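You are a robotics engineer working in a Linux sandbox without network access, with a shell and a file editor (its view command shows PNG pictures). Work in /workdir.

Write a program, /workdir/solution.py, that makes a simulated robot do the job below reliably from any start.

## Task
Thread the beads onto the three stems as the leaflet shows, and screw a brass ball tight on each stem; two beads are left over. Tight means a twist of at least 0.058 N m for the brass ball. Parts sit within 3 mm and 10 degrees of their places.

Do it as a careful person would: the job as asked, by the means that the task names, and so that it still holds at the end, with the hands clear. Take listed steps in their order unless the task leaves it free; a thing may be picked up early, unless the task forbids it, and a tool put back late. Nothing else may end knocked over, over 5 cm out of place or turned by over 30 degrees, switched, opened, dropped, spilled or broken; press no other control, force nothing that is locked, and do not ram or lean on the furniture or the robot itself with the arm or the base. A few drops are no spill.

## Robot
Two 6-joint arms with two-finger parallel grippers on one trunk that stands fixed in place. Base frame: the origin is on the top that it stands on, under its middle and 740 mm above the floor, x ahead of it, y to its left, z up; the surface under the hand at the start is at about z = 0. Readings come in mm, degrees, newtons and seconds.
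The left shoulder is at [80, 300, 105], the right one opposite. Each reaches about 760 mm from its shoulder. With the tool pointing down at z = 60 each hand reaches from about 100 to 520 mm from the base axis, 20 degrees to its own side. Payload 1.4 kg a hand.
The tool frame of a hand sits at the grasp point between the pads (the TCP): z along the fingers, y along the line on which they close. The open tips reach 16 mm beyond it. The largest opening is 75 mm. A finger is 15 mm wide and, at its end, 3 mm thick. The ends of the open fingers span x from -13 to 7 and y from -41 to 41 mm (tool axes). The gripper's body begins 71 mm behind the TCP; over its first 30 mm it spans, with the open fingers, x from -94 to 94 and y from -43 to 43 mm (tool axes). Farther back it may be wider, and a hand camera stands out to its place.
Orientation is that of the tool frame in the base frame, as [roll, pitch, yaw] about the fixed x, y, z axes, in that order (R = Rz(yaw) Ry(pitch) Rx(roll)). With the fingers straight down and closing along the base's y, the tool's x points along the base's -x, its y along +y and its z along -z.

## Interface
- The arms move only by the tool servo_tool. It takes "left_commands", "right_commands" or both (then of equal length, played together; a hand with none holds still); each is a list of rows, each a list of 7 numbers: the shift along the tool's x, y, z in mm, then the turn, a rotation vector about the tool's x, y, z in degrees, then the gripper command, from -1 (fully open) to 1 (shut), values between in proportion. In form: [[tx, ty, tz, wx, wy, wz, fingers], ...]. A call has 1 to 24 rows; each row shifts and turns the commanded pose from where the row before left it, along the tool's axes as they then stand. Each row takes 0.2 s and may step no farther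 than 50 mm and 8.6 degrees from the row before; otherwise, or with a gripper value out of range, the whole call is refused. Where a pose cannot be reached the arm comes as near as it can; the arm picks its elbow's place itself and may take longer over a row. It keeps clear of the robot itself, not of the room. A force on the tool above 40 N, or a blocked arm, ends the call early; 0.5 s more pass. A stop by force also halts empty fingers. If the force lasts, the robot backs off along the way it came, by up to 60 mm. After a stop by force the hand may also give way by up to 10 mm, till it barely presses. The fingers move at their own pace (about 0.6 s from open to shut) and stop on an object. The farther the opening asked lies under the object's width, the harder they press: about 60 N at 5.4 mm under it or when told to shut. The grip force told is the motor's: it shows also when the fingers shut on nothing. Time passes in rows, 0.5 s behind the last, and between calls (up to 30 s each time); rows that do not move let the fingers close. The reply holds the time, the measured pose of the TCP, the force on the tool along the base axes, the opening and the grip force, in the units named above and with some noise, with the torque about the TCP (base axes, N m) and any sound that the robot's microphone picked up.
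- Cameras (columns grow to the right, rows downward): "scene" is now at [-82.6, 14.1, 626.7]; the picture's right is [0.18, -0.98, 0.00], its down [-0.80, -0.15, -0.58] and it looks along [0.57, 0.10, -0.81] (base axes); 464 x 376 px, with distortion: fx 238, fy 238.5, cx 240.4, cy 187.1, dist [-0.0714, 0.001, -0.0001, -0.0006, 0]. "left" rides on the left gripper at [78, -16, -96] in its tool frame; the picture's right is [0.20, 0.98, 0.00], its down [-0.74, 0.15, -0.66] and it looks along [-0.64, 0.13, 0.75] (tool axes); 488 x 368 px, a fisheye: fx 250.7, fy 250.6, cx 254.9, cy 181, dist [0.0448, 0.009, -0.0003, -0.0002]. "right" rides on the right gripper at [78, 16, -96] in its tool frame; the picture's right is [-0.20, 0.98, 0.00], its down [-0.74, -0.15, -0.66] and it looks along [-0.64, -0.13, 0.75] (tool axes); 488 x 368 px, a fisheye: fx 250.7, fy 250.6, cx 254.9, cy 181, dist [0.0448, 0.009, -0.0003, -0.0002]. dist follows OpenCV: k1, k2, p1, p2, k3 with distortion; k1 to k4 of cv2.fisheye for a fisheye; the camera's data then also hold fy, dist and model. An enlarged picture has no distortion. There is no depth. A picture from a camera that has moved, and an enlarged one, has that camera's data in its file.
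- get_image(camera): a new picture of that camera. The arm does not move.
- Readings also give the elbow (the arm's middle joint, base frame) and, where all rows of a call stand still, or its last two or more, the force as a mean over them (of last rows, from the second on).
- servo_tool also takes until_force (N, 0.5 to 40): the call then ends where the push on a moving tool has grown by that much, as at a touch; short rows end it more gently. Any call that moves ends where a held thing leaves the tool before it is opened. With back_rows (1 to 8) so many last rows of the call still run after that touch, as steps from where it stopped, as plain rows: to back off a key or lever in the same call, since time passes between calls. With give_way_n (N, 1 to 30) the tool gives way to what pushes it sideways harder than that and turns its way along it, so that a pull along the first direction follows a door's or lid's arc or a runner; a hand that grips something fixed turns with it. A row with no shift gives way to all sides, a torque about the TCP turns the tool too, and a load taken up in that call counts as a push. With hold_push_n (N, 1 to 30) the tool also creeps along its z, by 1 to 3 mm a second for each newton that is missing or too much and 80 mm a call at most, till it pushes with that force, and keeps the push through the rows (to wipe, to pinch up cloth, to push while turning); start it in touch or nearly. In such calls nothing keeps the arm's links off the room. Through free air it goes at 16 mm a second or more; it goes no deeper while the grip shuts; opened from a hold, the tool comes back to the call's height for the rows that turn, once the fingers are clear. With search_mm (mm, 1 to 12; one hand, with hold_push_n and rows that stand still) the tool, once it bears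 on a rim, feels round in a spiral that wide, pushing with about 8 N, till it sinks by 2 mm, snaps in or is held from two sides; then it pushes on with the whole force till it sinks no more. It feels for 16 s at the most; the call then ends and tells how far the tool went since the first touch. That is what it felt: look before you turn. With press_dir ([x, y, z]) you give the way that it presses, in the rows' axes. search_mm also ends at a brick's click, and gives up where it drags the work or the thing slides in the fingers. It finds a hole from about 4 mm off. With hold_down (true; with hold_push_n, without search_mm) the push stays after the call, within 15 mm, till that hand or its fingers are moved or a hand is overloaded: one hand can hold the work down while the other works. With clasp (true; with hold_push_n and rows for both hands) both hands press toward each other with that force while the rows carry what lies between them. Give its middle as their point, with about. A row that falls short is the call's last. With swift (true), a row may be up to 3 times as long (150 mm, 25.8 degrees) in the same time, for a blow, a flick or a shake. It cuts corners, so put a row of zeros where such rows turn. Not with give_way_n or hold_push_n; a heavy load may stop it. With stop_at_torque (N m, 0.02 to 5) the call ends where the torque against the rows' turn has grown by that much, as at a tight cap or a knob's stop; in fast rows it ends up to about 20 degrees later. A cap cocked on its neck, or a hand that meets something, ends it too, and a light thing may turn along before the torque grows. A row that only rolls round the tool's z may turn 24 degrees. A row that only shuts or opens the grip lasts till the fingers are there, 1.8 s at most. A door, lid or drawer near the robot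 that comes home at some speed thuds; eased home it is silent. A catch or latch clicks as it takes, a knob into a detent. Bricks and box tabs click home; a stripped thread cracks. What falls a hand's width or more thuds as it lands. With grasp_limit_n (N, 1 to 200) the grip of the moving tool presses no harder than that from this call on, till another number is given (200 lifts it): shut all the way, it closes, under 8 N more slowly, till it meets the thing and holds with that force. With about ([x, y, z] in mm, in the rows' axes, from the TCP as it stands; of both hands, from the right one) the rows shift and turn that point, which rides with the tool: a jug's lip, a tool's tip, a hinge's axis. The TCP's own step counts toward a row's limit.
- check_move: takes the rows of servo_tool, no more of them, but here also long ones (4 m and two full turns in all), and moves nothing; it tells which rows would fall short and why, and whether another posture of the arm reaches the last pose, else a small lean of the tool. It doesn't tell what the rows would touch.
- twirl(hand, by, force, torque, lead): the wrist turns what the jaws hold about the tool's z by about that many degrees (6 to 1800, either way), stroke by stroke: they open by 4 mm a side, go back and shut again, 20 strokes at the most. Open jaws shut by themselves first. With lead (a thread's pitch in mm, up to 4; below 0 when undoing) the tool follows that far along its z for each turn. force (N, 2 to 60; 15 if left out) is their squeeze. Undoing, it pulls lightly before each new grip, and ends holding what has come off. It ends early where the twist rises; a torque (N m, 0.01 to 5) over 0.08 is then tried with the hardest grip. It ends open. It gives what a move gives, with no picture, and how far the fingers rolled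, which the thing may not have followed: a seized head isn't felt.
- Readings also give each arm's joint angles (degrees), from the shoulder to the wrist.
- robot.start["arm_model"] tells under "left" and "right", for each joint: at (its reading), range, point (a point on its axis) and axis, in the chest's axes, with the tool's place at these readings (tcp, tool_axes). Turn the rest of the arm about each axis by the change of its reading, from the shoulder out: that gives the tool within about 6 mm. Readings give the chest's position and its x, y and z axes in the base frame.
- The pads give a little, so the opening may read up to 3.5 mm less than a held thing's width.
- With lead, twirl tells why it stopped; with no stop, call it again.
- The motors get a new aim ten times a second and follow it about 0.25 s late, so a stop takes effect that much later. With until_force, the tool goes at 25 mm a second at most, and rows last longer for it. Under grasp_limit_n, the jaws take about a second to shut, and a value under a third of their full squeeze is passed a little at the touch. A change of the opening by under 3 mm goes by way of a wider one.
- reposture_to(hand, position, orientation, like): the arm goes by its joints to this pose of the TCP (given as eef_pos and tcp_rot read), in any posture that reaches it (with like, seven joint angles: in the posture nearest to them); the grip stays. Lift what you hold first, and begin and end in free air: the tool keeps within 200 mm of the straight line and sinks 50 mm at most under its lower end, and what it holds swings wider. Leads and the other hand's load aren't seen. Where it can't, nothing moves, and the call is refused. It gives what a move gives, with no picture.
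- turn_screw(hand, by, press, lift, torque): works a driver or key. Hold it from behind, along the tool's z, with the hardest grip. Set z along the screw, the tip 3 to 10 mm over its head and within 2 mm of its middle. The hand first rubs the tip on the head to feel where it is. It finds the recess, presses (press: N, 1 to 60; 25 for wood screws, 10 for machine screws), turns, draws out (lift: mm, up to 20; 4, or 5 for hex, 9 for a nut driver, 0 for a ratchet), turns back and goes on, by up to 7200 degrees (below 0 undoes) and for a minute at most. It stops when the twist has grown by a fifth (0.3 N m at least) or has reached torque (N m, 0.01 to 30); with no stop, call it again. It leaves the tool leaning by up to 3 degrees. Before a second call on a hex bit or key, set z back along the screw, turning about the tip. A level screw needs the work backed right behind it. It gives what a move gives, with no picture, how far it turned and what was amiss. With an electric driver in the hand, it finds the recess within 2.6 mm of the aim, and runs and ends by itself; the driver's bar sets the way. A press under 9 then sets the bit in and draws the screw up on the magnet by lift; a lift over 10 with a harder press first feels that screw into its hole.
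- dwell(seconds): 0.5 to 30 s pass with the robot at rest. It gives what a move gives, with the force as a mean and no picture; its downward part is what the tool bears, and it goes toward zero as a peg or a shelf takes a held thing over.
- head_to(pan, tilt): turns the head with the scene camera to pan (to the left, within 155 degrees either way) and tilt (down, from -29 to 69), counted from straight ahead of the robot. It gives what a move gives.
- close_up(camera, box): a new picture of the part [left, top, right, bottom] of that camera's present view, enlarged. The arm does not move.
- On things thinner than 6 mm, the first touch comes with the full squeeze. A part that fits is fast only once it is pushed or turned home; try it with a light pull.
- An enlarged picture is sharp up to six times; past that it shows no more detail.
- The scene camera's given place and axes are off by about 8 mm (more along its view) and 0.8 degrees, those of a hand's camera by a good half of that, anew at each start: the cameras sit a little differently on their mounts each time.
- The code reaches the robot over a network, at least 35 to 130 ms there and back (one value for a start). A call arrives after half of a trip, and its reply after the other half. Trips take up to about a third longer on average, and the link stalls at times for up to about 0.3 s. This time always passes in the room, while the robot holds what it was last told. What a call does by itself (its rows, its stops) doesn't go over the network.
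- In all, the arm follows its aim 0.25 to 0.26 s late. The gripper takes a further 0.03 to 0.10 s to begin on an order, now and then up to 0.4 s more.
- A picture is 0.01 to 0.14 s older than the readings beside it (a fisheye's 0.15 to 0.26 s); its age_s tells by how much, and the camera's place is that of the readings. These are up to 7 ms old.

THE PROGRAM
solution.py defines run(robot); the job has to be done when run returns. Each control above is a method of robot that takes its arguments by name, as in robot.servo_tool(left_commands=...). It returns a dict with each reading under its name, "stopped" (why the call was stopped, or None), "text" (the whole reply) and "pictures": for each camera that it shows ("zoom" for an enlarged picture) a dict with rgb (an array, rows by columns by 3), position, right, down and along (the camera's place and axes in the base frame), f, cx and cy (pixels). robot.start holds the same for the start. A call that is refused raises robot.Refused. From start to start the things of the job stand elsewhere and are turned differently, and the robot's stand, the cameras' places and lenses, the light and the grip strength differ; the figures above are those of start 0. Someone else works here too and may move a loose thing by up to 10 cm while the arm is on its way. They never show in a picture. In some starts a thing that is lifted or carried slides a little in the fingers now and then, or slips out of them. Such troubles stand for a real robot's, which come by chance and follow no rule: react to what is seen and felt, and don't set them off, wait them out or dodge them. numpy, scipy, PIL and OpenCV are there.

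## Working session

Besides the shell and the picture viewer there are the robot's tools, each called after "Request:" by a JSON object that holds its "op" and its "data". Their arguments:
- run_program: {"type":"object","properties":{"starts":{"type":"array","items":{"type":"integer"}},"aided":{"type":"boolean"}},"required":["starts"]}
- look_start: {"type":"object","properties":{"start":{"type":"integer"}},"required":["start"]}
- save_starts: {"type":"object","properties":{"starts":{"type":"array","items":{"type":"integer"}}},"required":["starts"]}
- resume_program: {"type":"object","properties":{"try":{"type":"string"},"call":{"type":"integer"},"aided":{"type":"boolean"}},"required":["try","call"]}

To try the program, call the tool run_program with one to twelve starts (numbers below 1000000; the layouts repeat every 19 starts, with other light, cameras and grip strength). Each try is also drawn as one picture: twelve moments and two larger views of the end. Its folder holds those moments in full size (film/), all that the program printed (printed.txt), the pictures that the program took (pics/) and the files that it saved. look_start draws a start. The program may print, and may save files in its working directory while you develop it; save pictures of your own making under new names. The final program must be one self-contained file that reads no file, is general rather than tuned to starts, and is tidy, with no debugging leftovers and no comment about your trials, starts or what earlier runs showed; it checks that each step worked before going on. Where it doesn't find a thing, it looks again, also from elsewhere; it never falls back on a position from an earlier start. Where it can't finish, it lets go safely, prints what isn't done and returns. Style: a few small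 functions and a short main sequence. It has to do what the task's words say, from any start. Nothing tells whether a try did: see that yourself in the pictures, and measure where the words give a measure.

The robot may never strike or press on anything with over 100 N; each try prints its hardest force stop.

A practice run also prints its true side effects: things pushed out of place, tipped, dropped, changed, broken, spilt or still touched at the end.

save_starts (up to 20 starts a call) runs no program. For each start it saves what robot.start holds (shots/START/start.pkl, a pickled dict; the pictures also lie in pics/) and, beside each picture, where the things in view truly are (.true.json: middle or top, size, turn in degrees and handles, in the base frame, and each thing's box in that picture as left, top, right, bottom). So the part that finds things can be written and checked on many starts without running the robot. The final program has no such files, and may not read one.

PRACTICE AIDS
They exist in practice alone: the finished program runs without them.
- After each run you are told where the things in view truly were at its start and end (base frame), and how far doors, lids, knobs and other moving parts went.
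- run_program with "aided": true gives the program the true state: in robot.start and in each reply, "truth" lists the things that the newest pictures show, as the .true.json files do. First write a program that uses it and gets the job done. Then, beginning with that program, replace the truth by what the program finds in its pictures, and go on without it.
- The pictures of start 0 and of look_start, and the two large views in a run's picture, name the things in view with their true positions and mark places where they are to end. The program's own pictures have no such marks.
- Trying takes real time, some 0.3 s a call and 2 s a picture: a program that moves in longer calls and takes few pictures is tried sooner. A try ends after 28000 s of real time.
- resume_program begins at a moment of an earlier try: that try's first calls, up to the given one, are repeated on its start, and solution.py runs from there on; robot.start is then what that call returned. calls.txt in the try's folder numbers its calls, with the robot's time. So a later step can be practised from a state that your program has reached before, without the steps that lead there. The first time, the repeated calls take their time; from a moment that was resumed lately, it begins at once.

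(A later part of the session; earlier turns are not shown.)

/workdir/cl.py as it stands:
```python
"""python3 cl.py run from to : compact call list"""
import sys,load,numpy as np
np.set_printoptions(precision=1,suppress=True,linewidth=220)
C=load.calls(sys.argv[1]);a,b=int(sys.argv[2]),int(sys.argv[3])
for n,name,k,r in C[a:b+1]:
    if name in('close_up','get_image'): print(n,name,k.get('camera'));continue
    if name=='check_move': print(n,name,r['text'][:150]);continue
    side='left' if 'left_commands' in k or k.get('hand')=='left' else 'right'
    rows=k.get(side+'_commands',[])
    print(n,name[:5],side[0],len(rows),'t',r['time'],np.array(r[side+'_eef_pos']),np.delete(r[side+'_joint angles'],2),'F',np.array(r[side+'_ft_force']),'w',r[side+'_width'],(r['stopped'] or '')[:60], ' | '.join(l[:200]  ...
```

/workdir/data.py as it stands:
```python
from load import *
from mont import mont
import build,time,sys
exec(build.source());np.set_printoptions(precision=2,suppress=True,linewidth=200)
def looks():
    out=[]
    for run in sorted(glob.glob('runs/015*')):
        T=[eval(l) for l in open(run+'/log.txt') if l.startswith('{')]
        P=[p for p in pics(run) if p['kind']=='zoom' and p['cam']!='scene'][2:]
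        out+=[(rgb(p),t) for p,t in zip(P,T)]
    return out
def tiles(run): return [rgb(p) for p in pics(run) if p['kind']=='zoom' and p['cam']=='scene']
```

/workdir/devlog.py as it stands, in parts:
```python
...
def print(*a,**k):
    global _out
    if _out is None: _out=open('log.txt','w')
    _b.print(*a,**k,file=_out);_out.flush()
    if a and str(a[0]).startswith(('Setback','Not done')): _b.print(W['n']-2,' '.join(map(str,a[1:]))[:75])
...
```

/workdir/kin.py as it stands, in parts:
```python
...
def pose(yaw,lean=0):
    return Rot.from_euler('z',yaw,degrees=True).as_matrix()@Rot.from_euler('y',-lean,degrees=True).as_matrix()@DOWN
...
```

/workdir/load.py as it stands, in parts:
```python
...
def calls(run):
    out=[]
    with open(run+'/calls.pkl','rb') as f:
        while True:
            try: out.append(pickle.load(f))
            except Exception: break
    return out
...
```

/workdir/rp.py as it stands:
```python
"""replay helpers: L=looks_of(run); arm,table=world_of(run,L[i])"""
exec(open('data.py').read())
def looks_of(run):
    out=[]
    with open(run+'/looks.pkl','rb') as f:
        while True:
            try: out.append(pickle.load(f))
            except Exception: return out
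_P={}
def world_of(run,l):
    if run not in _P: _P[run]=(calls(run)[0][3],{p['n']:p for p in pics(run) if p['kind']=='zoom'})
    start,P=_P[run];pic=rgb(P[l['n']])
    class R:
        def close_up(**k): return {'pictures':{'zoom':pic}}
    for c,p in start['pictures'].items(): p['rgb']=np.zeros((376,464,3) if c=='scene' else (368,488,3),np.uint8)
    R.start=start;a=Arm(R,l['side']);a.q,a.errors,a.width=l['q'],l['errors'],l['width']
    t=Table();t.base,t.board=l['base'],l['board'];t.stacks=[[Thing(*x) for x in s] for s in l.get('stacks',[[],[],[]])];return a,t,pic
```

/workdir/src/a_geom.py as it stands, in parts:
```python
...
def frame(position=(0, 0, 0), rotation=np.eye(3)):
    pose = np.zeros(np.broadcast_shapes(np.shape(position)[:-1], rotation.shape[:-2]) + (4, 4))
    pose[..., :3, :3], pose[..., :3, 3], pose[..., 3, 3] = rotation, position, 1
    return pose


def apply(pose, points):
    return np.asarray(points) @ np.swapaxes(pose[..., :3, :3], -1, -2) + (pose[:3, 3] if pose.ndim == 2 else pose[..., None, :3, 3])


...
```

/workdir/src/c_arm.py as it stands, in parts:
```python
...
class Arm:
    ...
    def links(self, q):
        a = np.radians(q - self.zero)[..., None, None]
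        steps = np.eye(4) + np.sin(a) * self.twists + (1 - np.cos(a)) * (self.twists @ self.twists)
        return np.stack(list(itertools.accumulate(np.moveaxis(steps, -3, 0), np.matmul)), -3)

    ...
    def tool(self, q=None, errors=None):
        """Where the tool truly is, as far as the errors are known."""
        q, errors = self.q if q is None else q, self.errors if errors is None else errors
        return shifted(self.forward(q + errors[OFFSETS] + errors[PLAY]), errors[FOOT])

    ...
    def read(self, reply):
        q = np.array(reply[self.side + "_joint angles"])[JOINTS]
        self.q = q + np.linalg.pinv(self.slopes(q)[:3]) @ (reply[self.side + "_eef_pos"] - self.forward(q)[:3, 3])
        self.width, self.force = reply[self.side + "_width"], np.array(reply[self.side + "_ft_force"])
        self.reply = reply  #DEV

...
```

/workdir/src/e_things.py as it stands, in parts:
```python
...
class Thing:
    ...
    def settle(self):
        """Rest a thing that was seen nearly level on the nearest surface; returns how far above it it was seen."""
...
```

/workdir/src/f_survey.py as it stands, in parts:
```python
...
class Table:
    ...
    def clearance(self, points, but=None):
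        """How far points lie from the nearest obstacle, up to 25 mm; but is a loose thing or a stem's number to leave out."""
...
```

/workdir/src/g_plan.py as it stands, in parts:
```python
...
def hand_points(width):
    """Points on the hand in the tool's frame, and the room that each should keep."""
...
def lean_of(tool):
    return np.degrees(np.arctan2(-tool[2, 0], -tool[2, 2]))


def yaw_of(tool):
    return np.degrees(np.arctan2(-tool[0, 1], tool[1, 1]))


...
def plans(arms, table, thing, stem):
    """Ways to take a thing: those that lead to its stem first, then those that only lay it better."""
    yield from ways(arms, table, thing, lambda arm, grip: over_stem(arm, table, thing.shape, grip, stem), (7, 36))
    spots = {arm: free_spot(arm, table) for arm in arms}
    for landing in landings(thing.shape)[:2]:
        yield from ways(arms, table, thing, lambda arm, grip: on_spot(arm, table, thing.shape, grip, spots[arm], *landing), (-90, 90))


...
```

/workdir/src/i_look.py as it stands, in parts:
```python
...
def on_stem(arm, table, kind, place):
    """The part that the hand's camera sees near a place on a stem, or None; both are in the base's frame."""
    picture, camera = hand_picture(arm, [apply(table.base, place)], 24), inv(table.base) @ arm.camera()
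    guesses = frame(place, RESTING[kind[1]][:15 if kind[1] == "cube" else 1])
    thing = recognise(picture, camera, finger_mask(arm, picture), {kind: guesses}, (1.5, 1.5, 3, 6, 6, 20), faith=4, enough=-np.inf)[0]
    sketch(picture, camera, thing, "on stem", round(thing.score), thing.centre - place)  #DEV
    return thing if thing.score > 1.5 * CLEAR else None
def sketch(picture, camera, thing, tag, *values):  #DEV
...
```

```bash
cd /workdir && export OMP_NUM_THREADS=1 OPENBLAS_NUM_THREADS=1; sed -i 's/thing.score > 1.5 \* CLEAR/thing.score > 1.8 * CLEAR/' src/i_look.py; cat > t_dbg.py <<'E'
exec(open('rp.py').read())
run='runs/025_start69';L=looks_of(run);l=L[-1];a,t,pic=world_of(run,l);t.leaflet=t.board@frame(198*X);n=0
for c in calls(run):
    if c[3].get('stopped') and 'force' in c[3]['stopped'] and n<3:
        n+=1;a.read(c[3]);T=a.tool();pts,room=hand_points(a.width);cl=t.clearance(apply(T,pts));k=np.argsort(cl)[:4]
        print(c[0],c[3]['stopped'][:150],'F',a.force,'M',c[3]['right_ft_torque'],'q',a.q,round(yaw_of(T)),round(lean_of(T)),T[:3,3]);print([(pts[i].round().tolist(),apply(T,pts[i]).round().tolist(),round(cl[i],1)) for i in k])
        print('  joints',[apply(x,p).round().tolist() for x,p in zip(a.links(a.q),a.points)][2:])
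print(t.board[:3,3])
run='runs/024_start11'
for l in looks_of(run):
    if l['kind']==('yellow','barrel') and l['what']=='look':
        a,t,pic=world_of(run,l);t.leaflet=t.board@frame(198*X);th=Thing(l['kind'],l['pose']);th.settle();print(th.centre,th.pose[:3,2],t.board[:3,3]);t.sightings=[[th]];w=next(plans([a],t,th,0),None);print(w and (w.cost,yaw_of(w.tool),lean_of(w.tool),w.width))
E
python3 t_dbg.py; python3 cl.py runs/025_start69 152 160 | cut -c1-220
```

```text
160 stopped in row 6 (right hand): the force on the tool passed its limit at 40 N (the readings are from after the stop); the commanded pose is now the me F [1.1 0.2 2. ] M [-0.13, 0.56, 0.23] q [ 110.71  -13.56  158.77   27.06  134.81 -100.11] -150 -44 [142.3  -79.25  31.23]
[([-94.0, -43.0, -71.0], [20.0, -100.0, 16.0], np.float64(16.1)), ([-4.0, -13.0, 16.0], [143.0, -64.0, 16.0], np.float64(16.4)), ([-4.0, -10.0, 16.0], [145.0, -67.0, 17.0], np.float64(16.5)), ([-9.0, -14.0, 11.0], [136.0, -67.0, 17.0], np.float64(16.6))]
  joints [[75.0, -339.0, 362.0], [8.0, -163.0, 195.0], [-9.0, -117.0, 127.0], [27.0, -141.0, 97.0]]
183 stopped in row 4 (right hand): the force on the tool passed its limit at 46 N (the readings are from after the stop); the commanded pose is now the me F [ 2.3 -3.5  5.4] M [-0.3, 0.9, 0.3] q [ 109.5   -14.98  159.67   25.56  132.78 -102.11] -150 -42 [142.44 -78.96  27.61]
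[([-4.0, -13.0, 16.0], [142.0, -64.0, 13.0], np.float64(12.8)), ([-4.0, -10.0, 16.0], [144.0, -67.0, 13.0], np.float64(12.9)), ([-4.0, 10.0, 16.0], [154.0, -84.0, 13.0], np.float64(13.0)), ([-4.0, 13.0, 16.0], [156.0, -87.0, 13.0], np.float64(13.1))]
  joints [[76.0, -346.0, 360.0], [13.0, -166.0, 195.0], [-5.0, -118.0, 129.0], [30.0, -142.0, 96.0]]
206 stopped in row 3 (right hand): the force on the tool passed its limit at 46 N (the readings are from after the stop); the commanded pose is now the me F [ 3.1 -2.4  4.5] M [-0.3, 0.79, 0.3] q [ 109.36  -15.02  159.6    25.74  132.54 -102.82] -149 -42 [142.31 -78.77  27.3 ]
[([-4.0, -13.0, 16.0], [142.0, -64.0, 12.0], np.float64(12.4)), ([-4.0, -10.0, 16.0], [144.0, -67.0, 12.0], np.float64(12.4)), ([-9.0, -14.0, 11.0], [136.0, -66.0, 13.0], np.float64(12.7)), ([-4.0, 10.0, 16.0], [154.0, -84.0, 13.0], np.float64(12.8))]
  joints [[76.0, -346.0, 360.0], [13.0, -166.0, 195.0], [-4.0, -117.0, 129.0], [30.0, -142.0, 97.0]]
[326.54 -44.24   0.  ]
[ 407.37 -394.31    7.95] [-0.05  1.   -0.  ] [323.65 -91.09   0.  ]
(np.float64(10.876762160703839), np.float64(-87.38452963950623), np.float64(29.999999999999996), np.float64(29.9))
[139.7  -78.45  12.45] [ 0. -0.  1.] [323.65 -91.09   0.  ]
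(np.float64(2.916907953121144), np.float64(18.27856533671894), np.float64(25.000000000000004), np.float64(29.9))
152 close_up scene
153 close_up scene
154 close_up scene
155 close_up scene
156 check_move every row is in reach
157 repos r 0 t 249.9 [ 185.1 -530.8  219.5] [-61.2  -6.9  88.9  78.2  91.    1.5] F [-0.2  1.3 -2.1] w 19.8  
158 servo r 24 t 255.3 [ 284.5 -211.7  109.6] [ 49.  -15.7 130.   54.6 118.  -59.6] F [3.2 3.1 3.1] w 19.8  
159 servo r 20 t 259.9 [126.2 -84.9  71.2] [114.1 -20.7 153.1  41.3 134.8 -95. ] F [-1.6  2.1  2.3] w 19.8  
160 servo r 10 t 261.7 [136.  -82.9  35.7] [ 110.8  -13.6  158.8   27.1  134.8 -100.1] F [1.1 0.2 2. ] w 19.8 stopped in row 6 (right hand): the force on the tool passed  
```

```bash
cd /workdir && ls && ls src && wc -l src/* && cat dev/m1.py dev/state.py build.py
```

```text
base.py
basefits.pkl
basefits2.pkl
bound.pkl
build.py
cl.py
col.pkl
data.py
dev
devlog.py
ed.py
ev.py
ev_hand.pkl
ev_hand0.pkl
ev_look.pkl
ev_look0.pkl
ev_stem.py
ev_sur.py
first.pkl
fitbase0.py
fitbase1.py
fitbase2.py
fits
fric.pkl
keep.sh
kin.py
kinfit.py
lay.py
layouts.pkl
lg.sh
load.py
mkresume.py
mont.py
pics
rp.py
runs
sb.py
shots
solution.py
src
src_bak1
src_bak2
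src_bak3
start0
survey.pkl
t_a.py
t_b.py
t_big.py
t_cal.py
t_col.py
t_col2.py
t_col3.py
t_dbg.py
t_drift.py
t_finger.py
t_fitcol.py
t_fitcol2.py
t_fric.py
t_fric2.py
t_fric3.py
t_hue.py
t_hue2.py
t_ik.py
t_joint.py
t_looks.py
t_mask.py
t_moves.py
t_near.py
t_noise.py
t_p2.py
t_p3.py
t_plan.py
t_probe.py
t_prof.py
t_rec.py
t_stat.py
t_stroke.py
t_sur.py
t_tip.py
t_vert.py
t_x.py
tip.npy
v
a_geom.py
b_track.py
c_arm.py
d_see.py
e_things.py
f_survey.py
g_plan.py
h_move.py
i_look.py
j_job.py
   74 src/a_geom.py
  133 src/b_track.py
  180 src/c_arm.py
   78 src/d_see.py
  204 src/e_things.py
  174 src/f_survey.py
  205 src/g_plan.py
  124 src/h_move.py
  128 src/i_look.py
  269 src/j_job.py
 1569 total
W['most']=10
def CUT(steps): return steps[:17]
import pickle,base64
W={'n':0}
def dump_state(arms,table,tag,**extra):
    d=dict(n=REC.n,arms=[{**{k:getattr(a,k) for k in ('errors','spread','aim','grip','q','width')},'held':a.held and (a.held.kind,a.held.pose)} for a in arms],
        table={k:getattr(table,k) for k in ('base','board','leaflet','eye')},stacks=[[(t.kind,t.pose) for t in s] for s in table.stacks],
        sightings=[[(t.kind,t.pose,t.score) for t in s] for s in table.sightings],base0=table.board,**extra)
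    import os;os.makedirs('states',exist_ok=True);pickle.dump(d,open(f'states/{tag}.pkl','wb'))
def STEP(arms,table,step,what,again):
    W['table']=table;W['n']+=not again;tag=f"{W['n']-2}_{again}"
    print('STEP',tag,step.__name__,what,'t',max(a.reply['time'] for a in arms),'call',REC.n,_t.strftime('%H:%M:%S'));dump_state(arms,table,tag)
    W['fails']=W.get('fails',0)+bool(again)
    if W['fails']>W.get('most',99): raise RuntimeError('too many setbacks')
def true_place(kind,near):
    B0=W['table'].board;b=B0[:3,3];B=np.array([min((315,265),key=lambda x:abs(x-b[0])),min((55,5,-45,-95,-145),key=lambda y:abs(y-b[1])),0.])
    T=[(apply(B0,np.array(t['centre'])-B+3.5*UP*(kind==BALL)),t) for t in REC.truth if t['name'].startswith(' '.join(kind))]
    T=[t for t in T if norm(t[0]-near)<25]
    return T[0] if T else (None,None)
def CHECK(arm,thing,what,prior):
    F=arm.tool() if what=='hand' else np.eye(4);at=apply(F,thing.centre);t,full=true_place(thing.kind,at);way=unit(at-arm.camera()[:3,3]);tb=W['table']
    pickle.dump(dict(what=what,n=REC.n,side=arm.side,kind=thing.kind,pose=thing.pose,score=thing.score,truth=t,full=full,q=arm.q,tool=arm.tool(),errors=arm.errors,width=arm.width,prior=(prior.kind,prior.pose),shown=len(SHOWN),stacks=[[(x.kind,x.pose) for x in s] for s in tb.stacks],base=tb.base,board=tb.board),open('looks.pkl','ab'))
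    if t is None: return
    d=(t-at)@way;print('   TRUE',what,thing.kind,'depth',round(d,1),'across',t-at-d*way,'tilt',full['tilt'],round(angle((F@thing.pose)[:3,2],UP)))
"""python3 build.py [dev/main.py]  -> solution.py (dev build with a dev main + recorder, or the final build)"""
import sys,glob,re
def source(dev=True):
    s=''.join(open(f).read() for f in sorted(glob.glob('/workdir/src/*.py')))
    if not dev: s=''.join(l for l in s.splitlines(True) if '#DEV' not in l)
    return s
if __name__=='__main__':
    if sys.argv[1:]==['final']: s=source(False)
    else: s=source()+'\nnp.set_printoptions(precision=2,suppress=True,linewidth=200)\n'+''.join(open(f).read() for f in sys.argv[1:])+open('devlog.py').read()
    compile(s,'solution.py','exec');open('solution.py','w').write(s);print(len(s.splitlines()),'lines')
```

```bash
cd /workdir && cat src/a_* src/b_* src/c_*
```

```text
import contextlib
import itertools
from collections import namedtuple

import cv2
import numpy as np
from numpy.linalg import inv, norm
from scipy.optimize import linear_sum_assignment
from scipy.spatial.distance import cdist
from scipy.spatial.transform import Rotation

X, Y, UP = np.eye(3)


# ---------------------------------------------------------------- geometry

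def unit(v):
    return v / np.maximum(norm(v, axis=-1, keepdims=True), 1e-9)


def turn(degrees):
    """Rotation matrices of rotation vectors in degrees."""
    return Rotation.from_rotvec(np.array(degrees, float), degrees=True).as_matrix()


def rotvec(rotation):
    return Rotation.from_matrix(rotation.reshape(-1, 3, 3)).as_rotvec(degrees=True).reshape(rotation.shape[:-1])


def frame(position=(0, 0, 0), rotation=np.eye(3)):
    pose = np.zeros(np.broadcast_shapes(np.shape(position)[:-1], rotation.shape[:-2]) + (4, 4))
    pose[..., :3, :3], pose[..., :3, 3], pose[..., 3, 3] = rotation, position, 1
    return pose


def apply(pose, points):
    return np.asarray(points) @ np.swapaxes(pose[..., :3, :3], -1, -2) + (pose[:3, 3] if pose.ndim == 2 else pose[..., None, :3, 3])


def shifted(pose, by):
    return frame(by) @ pose


def angle(a, b):
    return np.degrees(np.arccos(np.clip((unit(a) * unit(b)).sum(-1), -1, 1)))


def swing(a, b):
    """The shortest rotation that takes direction a to direction b."""
    return turn(unit(np.cross(a, b) + 1e-8 * X) * angle(a, b)[..., None])


def lathe(profile, n=48):
    """Points of a solid of revolution about z; profile holds (radius, z) pairs."""
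    a = np.linspace(0, 2 * np.pi, n, endpoint=False)
    return np.vstack([np.c_[r * np.cos(a), r * np.sin(a), np.full(n, z)] for r, z in profile])


def arc(radius, height, start=-90, stop=90, n=25, centre=(0, 0)):
    a = np.radians(np.linspace(start, stop, n))
    return np.c_[radius * np.cos(a), height * np.sin(a)] + centre


def grid(*values):
    return np.array(list(itertools.product(*values)), float)


def rounded(corners, radius):
    return (np.asarray(corners, float)[:, None] + lathe(arc(radius, radius, n=7), 12)).reshape(-1, 3)


def jacobian(function, x, step=1e-3):
    y = function(x)
    return np.column_stack([(function(x + step * e) - y) / step for e in np.eye(len(x))])


# ---------------------------------------------------------------- pictures

def camera_pose(picture):
    axes = np.column_stack([picture["right"], picture["down"], picture["along"]])
    return frame(picture["position"], Rotation.from_matrix(axes).as_matrix())


def project(picture, points):
    """Pixels of points that are given in the camera's frame."""
    x, y, z = np.moveaxis(np.asarray(points, float), -1, 0)
    side = np.maximum(np.hypot(x, y), 1e-9)
    if picture.get("model") == "fisheye":
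        a = np.arctan2(side, z)
        scale = a * np.polyval([*picture["dist"][::-1], 1], a * a) / side
    else:
        z = np.maximum(z, 1)
        k1, k2 = picture.get("dist", (0, 0))[:2]
        scale = np.polyval([k2, k1, 1], np.minimum(side / z, 1.6) ** 2) / z
    return np.stack([picture["cx"] + picture["f"] * x * scale,
                     picture["cy"] + picture.get("fy", picture["f"]) * y * scale], -1)


def sample(image, pixels):
    pixels = pixels.astype(np.float32)
    return cv2.remap(image, pixels[..., 0], pixels[..., 1], cv2.INTER_LINEAR, borderMode=cv2.BORDER_REPLICATE)


def log_colours(picture, blur=0.8):
    return cv2.GaussianBlur(np.log(picture["rgb"].astype(np.float32) + 12), (0, 0), blur)


def cover(picture, solids):
    """Mask of the pixels that these convex solids (points in the camera's frame) take up."""
    mask = np.zeros(picture["rgb"].shape[:2], np.uint8)
    for points in solids:
        cv2.fillConvexPoly(mask, cv2.convexHull(np.clip(project(picture, points), -9000, 9000).astype(np.int32)), 1)
    return mask


def outline(picture, points, pose, hidden, spacing):
    """Visible samples along a convex solid's silhouette: their places on it, pixels and outward normals."""
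    pixels = project(picture, apply(pose, points))
    a = cv2.convexHull(pixels.astype(np.float32), returnPoints=False).ravel()
    b = np.roll(a, -1)
    sides = pixels[b] - pixels[a]
    lengths = np.linalg.norm(sides, axis=1)
    ends = np.cumsum(lengths)
    at = np.arange(spacing / 2, ends[-1], max(spacing, ends[-1] / 400))
    k = np.searchsorted(ends, at)
    places = points[b[k]] + ((ends[k] - at) / lengths[k])[:, None] * (points[a[k]] - points[b[k]])
    pixels = project(picture, apply(pose, places))
    column, row = np.round(pixels).astype(int).T
    seen = (column > 2) & (row > 2) & (column < hidden.shape[1] - 3) & (row < hidden.shape[0] - 3)
    seen[seen] = hidden[row[seen], column[seen]] == 0
    return places[seen], pixels[seen], unit(sides[k] @ [[0, -1], [1, 0]])[seen]


def edge_strength(image, pixels, normals, offsets, step):
    """How clear an edge lies at these offsets along the normals; step(inside, outside) rates two colours."""
    def colours(shift):
        line = pixels[:, None] + normals[:, None] * (offsets + shift)[:, None]
        along = (normals @ [[0, 1], [-1, 0]])[:, None]
        return sum(sample(image, line + s * along) for s in (-2, 0, 2)) / 3
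    return step(colours(-0.75), colours(0.75))


def darker(inside, outside):
    return np.maximum((outside - inside).mean(-1), 0)


def differs(inside, outside):
    return np.linalg.norm(outside - inside, axis=-1) * 0.6


def best_guess(strength, offsets, slopes, spread):
    """Annealed random search for the change of state that lays most samples on edges."""
    rng = np.random.default_rng(0)
    mean, rows = np.zeros(len(spread)), np.arange(len(strength))
    for _ in range(8):
        guesses = rng.multivariate_normal(mean, spread, 500, method="eigh")
        moves = guesses @ slopes.T
        width = max(0.25 * np.median(moves.std(0)) / (offsets[1] - offsets[0]), 0.5)
        soft = cv2.GaussianBlur(strength, (0, 1), width)
        scores = soft[rows, np.clip(np.searchsorted(offsets, moves), 0, len(offsets) - 1)].sum(1)
        best = guesses[np.argsort(-scores)[:40]]
        mean, spread = best.mean(0), 0.8 * np.cov(best.T) + 0.2 * spread
    return mean


def track(picture, solids, place, state, spread, reaches, spacing=5):
    """Fit a state so that the silhouettes of solids lie on the picture's edges.

    solids holds (points, step) pairs; place(state, masks) gives their poses in the camera's frame and,
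    with masks, also what hides each. state and spread are the prior's mean and covariance.
    Returns the new state, its covariance and, for each solid, the share of its outline that was found.
    """
    image, start, stiffness = log_colours(picture), state, np.linalg.inv(spread)
    for reach in reaches:
        poses, masks = place(state, True)
        lines = [outline(picture, s[0], p, m, spacing) for s, p, m in zip(solids, poses, masks)]
        owner = np.concatenate([np.full(len(line[0]), i) for i, line in enumerate(lines)])
        if len(owner) < 10:
            return start, spread, np.zeros(len(solids))
        pixels, normals = (np.vstack([line[k] for line in lines]) for k in (1, 2))
        offsets = np.arange(-reach, reach + 0.01, 0.25 if reach < 10 else 0.5)
        strength = np.vstack([edge_strength(image, *line[1:], offsets, s[1]) for s, line in zip(solids, lines) if len(line[0])])

        def moves(x):
            now = np.vstack([project(picture, apply(p, line[0])) for p, line in zip(place(x, False), lines)])
            return ((now - pixels) * normals).sum(1)
        slopes = jacobian(moves, state)
        if reach > 4:
            limit = np.linalg.inv(stiffness + slopes.T @ slopes / len(slopes) * (3 / reach) ** 2)
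            state = state + best_guess(np.float32(strength / (strength + 0.08)), offsets, slopes, limit)
            continue
        peak = np.clip(strength.argmax(1), 1, len(offsets) - 2)
        before, top, after = (strength[np.arange(len(peak)), peak + k] for k in (-1, 0, 1))
        found = offsets[peak] + 0.125 * np.clip((after - before) / np.maximum(2 * top - before - after, 1e-6), -1, 1)
        trust = (top >= np.maximum(before, after)) * np.minimum(top / 0.06, 1) ** 2
        change = np.zeros(len(state))
        for _ in range(6):
            misfit = found - slopes @ change
            weights = trust / (1 + (misfit / (0.25 * reach)) ** 2)
            information = stiffness + slopes.T * weights @ slopes
            change = np.linalg.solve(information, slopes.T @ (weights * found) - stiffness @ (state - start))
        state = state + change
    good = (np.abs(misfit) < 1.2) * (trust > 0.1)
    if DEBUG is not None: DEBUG[:] = [pixels + normals * (slopes @ change)[:, None], good]  #DEV
    return state, np.linalg.inv(information), np.array([good[owner == i].mean() if (owner == i).sum() > 20 else np.nan for i in range(len(solids))])
DEBUG = []  #DEV



# ---------------------------------------------------------------- arms

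BAND = np.array([0.36, 0, 0.96, 0.85, 0.68, 0.67])  # degrees by which friction makes each joint trail its aim
BAND_BY_REACH, SAG_BY_REACH = np.array([[0, 1.02, 0, 0, 0, 0], [0, 0.14, 0.18, 0, 0, 0]]) / 300  # the same for each mm of reach
JOINTS = [0, 1, 3, 4, 5, 6]
LEAST_BEND = 25  # degrees; with a straighter elbow the robot falls short and misjudges forces
OFFSETS, PLAY, FOOT, MOUNT_SHIFT, MOUNT_TURN = slice(0, 6), slice(6, 12), slice(12, 15), slice(15, 18), slice(18, 21)
ERROR_SIGMAS = np.r_[[2.0] * 6, [0.15] * 6, 8, 8, 1.5, [4.0] * 3, [0.5] * 3]
ERROR_DRIFT = np.r_[0.05, [0] * 11, 0.3, 0.3, [0] * 7]  # from one look at the base to the next


def leaning(yaw, lean):
    """Tool orientations whose fingers lean from straight down toward the heading yaw, the camera beneath them."""
    return turn(np.multiply.outer(yaw, UP)) @ turn(np.multiply.outer(180 - np.asarray(lean), Y))


class Arm:
    """One arm: its kinematics, the errors of its readings as learnt from its camera, and its moves."""

    def __init__(self, robot, side):
        self.robot, self.side = robot, side
        model, chest = robot.start["arm_model"][side], np.array(robot.start["chest position"])
        self.zero, self.limits, axes, points = (np.array(model[k], float)[JOINTS] for k in ("at", "range", "axis", "point"))
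        self.axes, self.points = unit(axes), points + chest
        self.limits[2, 0] = LEAST_BEND
        self.twists = np.zeros((6, 4, 4))
        self.twists[:, :3, :3] = np.cross(np.eye(3), self.axes[:, None])
        self.twists[:, :3, 3] = np.cross(self.points, self.axes)
        self.tool_at_zero = frame(model["tcp"] + chest, turn(rotvec(np.transpose(model["tool_axes"]))))
        self.read(robot.start)
        self.aim, self.grip, self.held = self.q, -1.0, None
        self.shunned = []  # tool poses that were refused or led to a setback
        self.lens = robot.start["pictures"][side]
        self.nominal_mount = inv(self.forward(self.q)) @ camera_pose(self.lens)
        self.errors, self.spread = np.zeros(len(ERROR_SIGMAS)), np.diag(ERROR_SIGMAS ** 2)

    def links(self, q):
        a = np.radians(q - self.zero)[..., None, None]
        steps = np.eye(4) + np.sin(a) * self.twists + (1 - np.cos(a)) * (self.twists @ self.twists)
        return np.stack(list(itertools.accumulate(np.moveaxis(steps, -3, 0), np.matmul)), -3)

    def forward(self, q):
        return self.links(q)[..., -1, :, :] @ self.tool_at_zero

    def slopes(self, q):
        """The tool's shift in mm and turn in degrees for one degree of each joint."""
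        links = self.links(q)
        axes = (links[..., :3, :3] @ self.axes[:, :, None])[..., 0]
        points = (links[..., :3, :3] @ self.points[:, :, None])[..., 0] + links[..., :3, 3]
        arms = (links[..., -1:, :, :] @ self.tool_at_zero)[..., :3, 3] - points
        return np.swapaxes(np.concatenate([np.radians(np.cross(axes, arms)), axes], -1), -1, -2)

    def inverse(self, poses, q, rounds=20):
        """Joints near q for tool poses, and whether they reach them."""
        weights = np.r_[1, 1, 1, 3, 3, 3]
        for _ in range(rounds):
            now, slopes = self.forward(q), self.slopes(q) * weights[:, None]
            miss = weights * np.concatenate([(poses - now)[..., :3, 3], rotvec((poses @ inv(now))[..., :3, :3])], -1)
            across = np.swapaxes(slopes, -1, -2)
            step = np.linalg.solve(across @ slopes + 0.01 * np.eye(6), across @ miss[..., None])[..., 0]
            q = q + step / np.maximum(np.abs(step).max(-1, keepdims=True) / 25, 1)
            if np.abs(miss).max() < 0.01:
                break
        return q, np.abs(miss).max(-1) < 0.1

    def tool(self, q=None, errors=None):
        """Where the tool truly is, as far as the errors are known."""
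        q, errors = self.q if q is None else q, self.errors if errors is None else errors
        return shifted(self.forward(q + errors[OFFSETS] + errors[PLAY]), errors[FOOT])

    def mount(self, errors=None):
        errors = self.errors if errors is None else errors
        return self.nominal_mount @ frame(errors[MOUNT_SHIFT], turn(errors[MOUNT_TURN]))

    def camera(self, errors=None):
        return self.tool(errors=errors) @ self.mount(errors)

    def joints_for(self, poses, near=None):
        """Joint readings at which the tool truly has these poses, and their margin to the joints' limits."""
        offsets = self.errors[OFFSETS] + self.errors[PLAY]
        if near is None:
            way = poses[..., :3, 3] - 100 * poses[..., :3, 2] - self.points[0]
            near = np.array([0, 25, 75, 50, 90, 0]) + np.multiply.outer(np.degrees(np.arctan2(way[..., 1], way[..., 0])) * self.axes[0, 2], np.eye(6)[0])
        q, reached = self.inverse(shifted(poses, -self.errors[FOOT]), near + offsets)
        q = q - offsets
        return q, np.where(reached, np.minimum(q - self.limits[:, 0], self.limits[:, 1] - q).min(-1), -99)

    def limbs(self):
        """Convex solids around the upper arm, the forearm and the hand."""
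        joints = [apply(link, point) for link, point in zip(self.links(self.q), self.points)] + [self.tool()[:3, 3]]
        return [rounded(joints[first:last], radius) for first, last, radius in ((0, 2, 50), (1, 3, 50), (2, 4, 55), (3, 7, 75))]

    def read(self, reply):
        q = np.array(reply[self.side + "_joint angles"])[JOINTS]
        self.q = q + np.linalg.pinv(self.slopes(q)[:3]) @ (reply[self.side + "_eef_pos"] - self.forward(q)[:3, 3])
        self.width, self.force = reply[self.side + "_width"], np.array(reply[self.side + "_ft_force"])
        self.reply = reply  #DEV

    def rows(self, aims):
        """Rows through these joint aims, rounded as the robot takes them, and the commanded pose in which they end."""
        pose, rows = self.forward(self.aim), []
        for goal in self.forward(np.array(aims)):
            step = inv(pose) @ goal
            rows.append([*step[:3, 3].round(1), *rotvec(step[:3, :3]).round(2), self.grip])
            pose = pose @ frame(rows[-1][:3], turn(rows[-1][3:6]))
        return np.array(rows), pose

    def can_follow(self, waypoints):
        """Whether the robot can go through these joint waypoints without meeting itself."""
        aims = np.linspace([self.aim, *waypoints[:-1]], waypoints, 24 // len(waypoints) + 1, axis=1)[:, 1:].reshape(-1, 6)
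        text = self.robot.check_move(**{self.side + "_commands": self.rows(aims)[0].tolist()})["text"]
        if "every row" not in text: print("   check_move", text[:200])  #DEV
        return "fall short" not in text

    def shuns(self, tool):
        steps = inv(tool) @ np.reshape(self.shunned, (-1, 4, 4))
        return bool(self.shunned) and ((norm(steps[:, :3, 3], axis=1) < 15) & (norm(rotvec(steps[:, :3, :3]), axis=1) < 13)).any()

    def aim_here(self):
        """Make the robot's commanded pose the present one."""
        pose, like = self.forward(self.q), np.insert(self.q, 2, 0).tolist()
        orientation = Rotation.from_matrix(pose[:3, :3]).as_euler("xyz", degrees=True).tolist()
        with contextlib.suppress(self.robot.Refused):
            reply = self.robot.reposture_to(hand=self.side, position=pose[:3, 3].tolist(), orientation=orientation, like=like)
            self.aim = self.q
            self.read(reply)

    def send(self, aims, **options):
        """Play one row for each set of joint aims; returns why the robot stopped early, if it did."""
        rows, end = self.rows(aims)
        for first in range(0, len(rows), 24):
            reply = self.robot.servo_tool(**{self.side + "_commands": rows[first:first + 24].tolist()}, **options)
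            self.read(reply)
            if reply["stopped"]:
                print("   stopped:", reply["stopped"])  #DEV
                self.aim = self.q
                self.aim_here()
                return reply["stopped"]
        self.aim = self.inverse(end, aims[-1])[0]

    def reach(self, tools):
        return norm((tools @ [0, 0, -100, 1])[..., :2] - self.points[0, :2], axis=-1)

    def outward(self, tools):
        return unit(((tools @ [0, 0, -100, 1])[..., :3] - self.points[0]) * [1, 1, 0])

    def lead(self, q, way):
        """How far the aims must lie ahead of the joints at q to move them this way (from -1 to 1)."""
        reach = self.reach(self.forward(q))
        return (BAND + reach * BAND_BY_REACH) * way - reach * SAG_BY_REACH

    def creep(self, step):
        """A small step of the joints; a joint that already pulls that way keeps its lead, which is just enough."""
        lag, lead = self.aim - self.q, self.lead(self.q, np.sign(step))
        lead = np.where(lag * np.sign(step) > 0.7 * np.abs(lead), lag, 0.85 * lead)
        return self.send(self.within_steps([np.where(np.abs(step) > 0.05, self.q + step + lead, self.aim)] * 4))

    def follow(self, waypoints, pace=40, rest=1, **options):
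        """Go through joint waypoints at pace mm a row, each joint's aim leading by its friction band."""
        last, aims = self.q, []
        for goal in waypoints:
            fine = self.forward(np.linspace(last, goal, 21))
            steps = inv(fine[:-1]) @ fine[1:]
            rows = 20 * max(norm(steps[:, :3, 3], axis=1).max() / pace, norm(rotvec(steps[:, :3, :3]), axis=1).max() / 7)
            lead = self.lead(goal, np.clip((goal - last) * len(waypoints) / 0.2, -1, 1))
            aims += list(np.linspace(last, goal, int(rows) + 2)[1:] + lead)
            last = goal
        return self.send(self.within_steps(aims + aims[-1:] * rest), **options)

    def within_steps(self, aims):
        """The same aims, with one put between any two that lie too far apart for a row."""
        rows = self.rows(aims)[0]
        parts = np.maximum(norm(rows[:, :3], axis=1) / 48, norm(rows[:, 3:6], axis=1) / 8.3).astype(int) + 1
        return [q for a, b, n in zip([self.aim, *aims], aims, parts) for q in np.linspace(a, b, n + 1)[1:]]

    def set_width(self, width, **options):
        self.grip = float(np.clip(1 - width / 37.5, -1, 1))
        return self.send([self.aim], **options)
```

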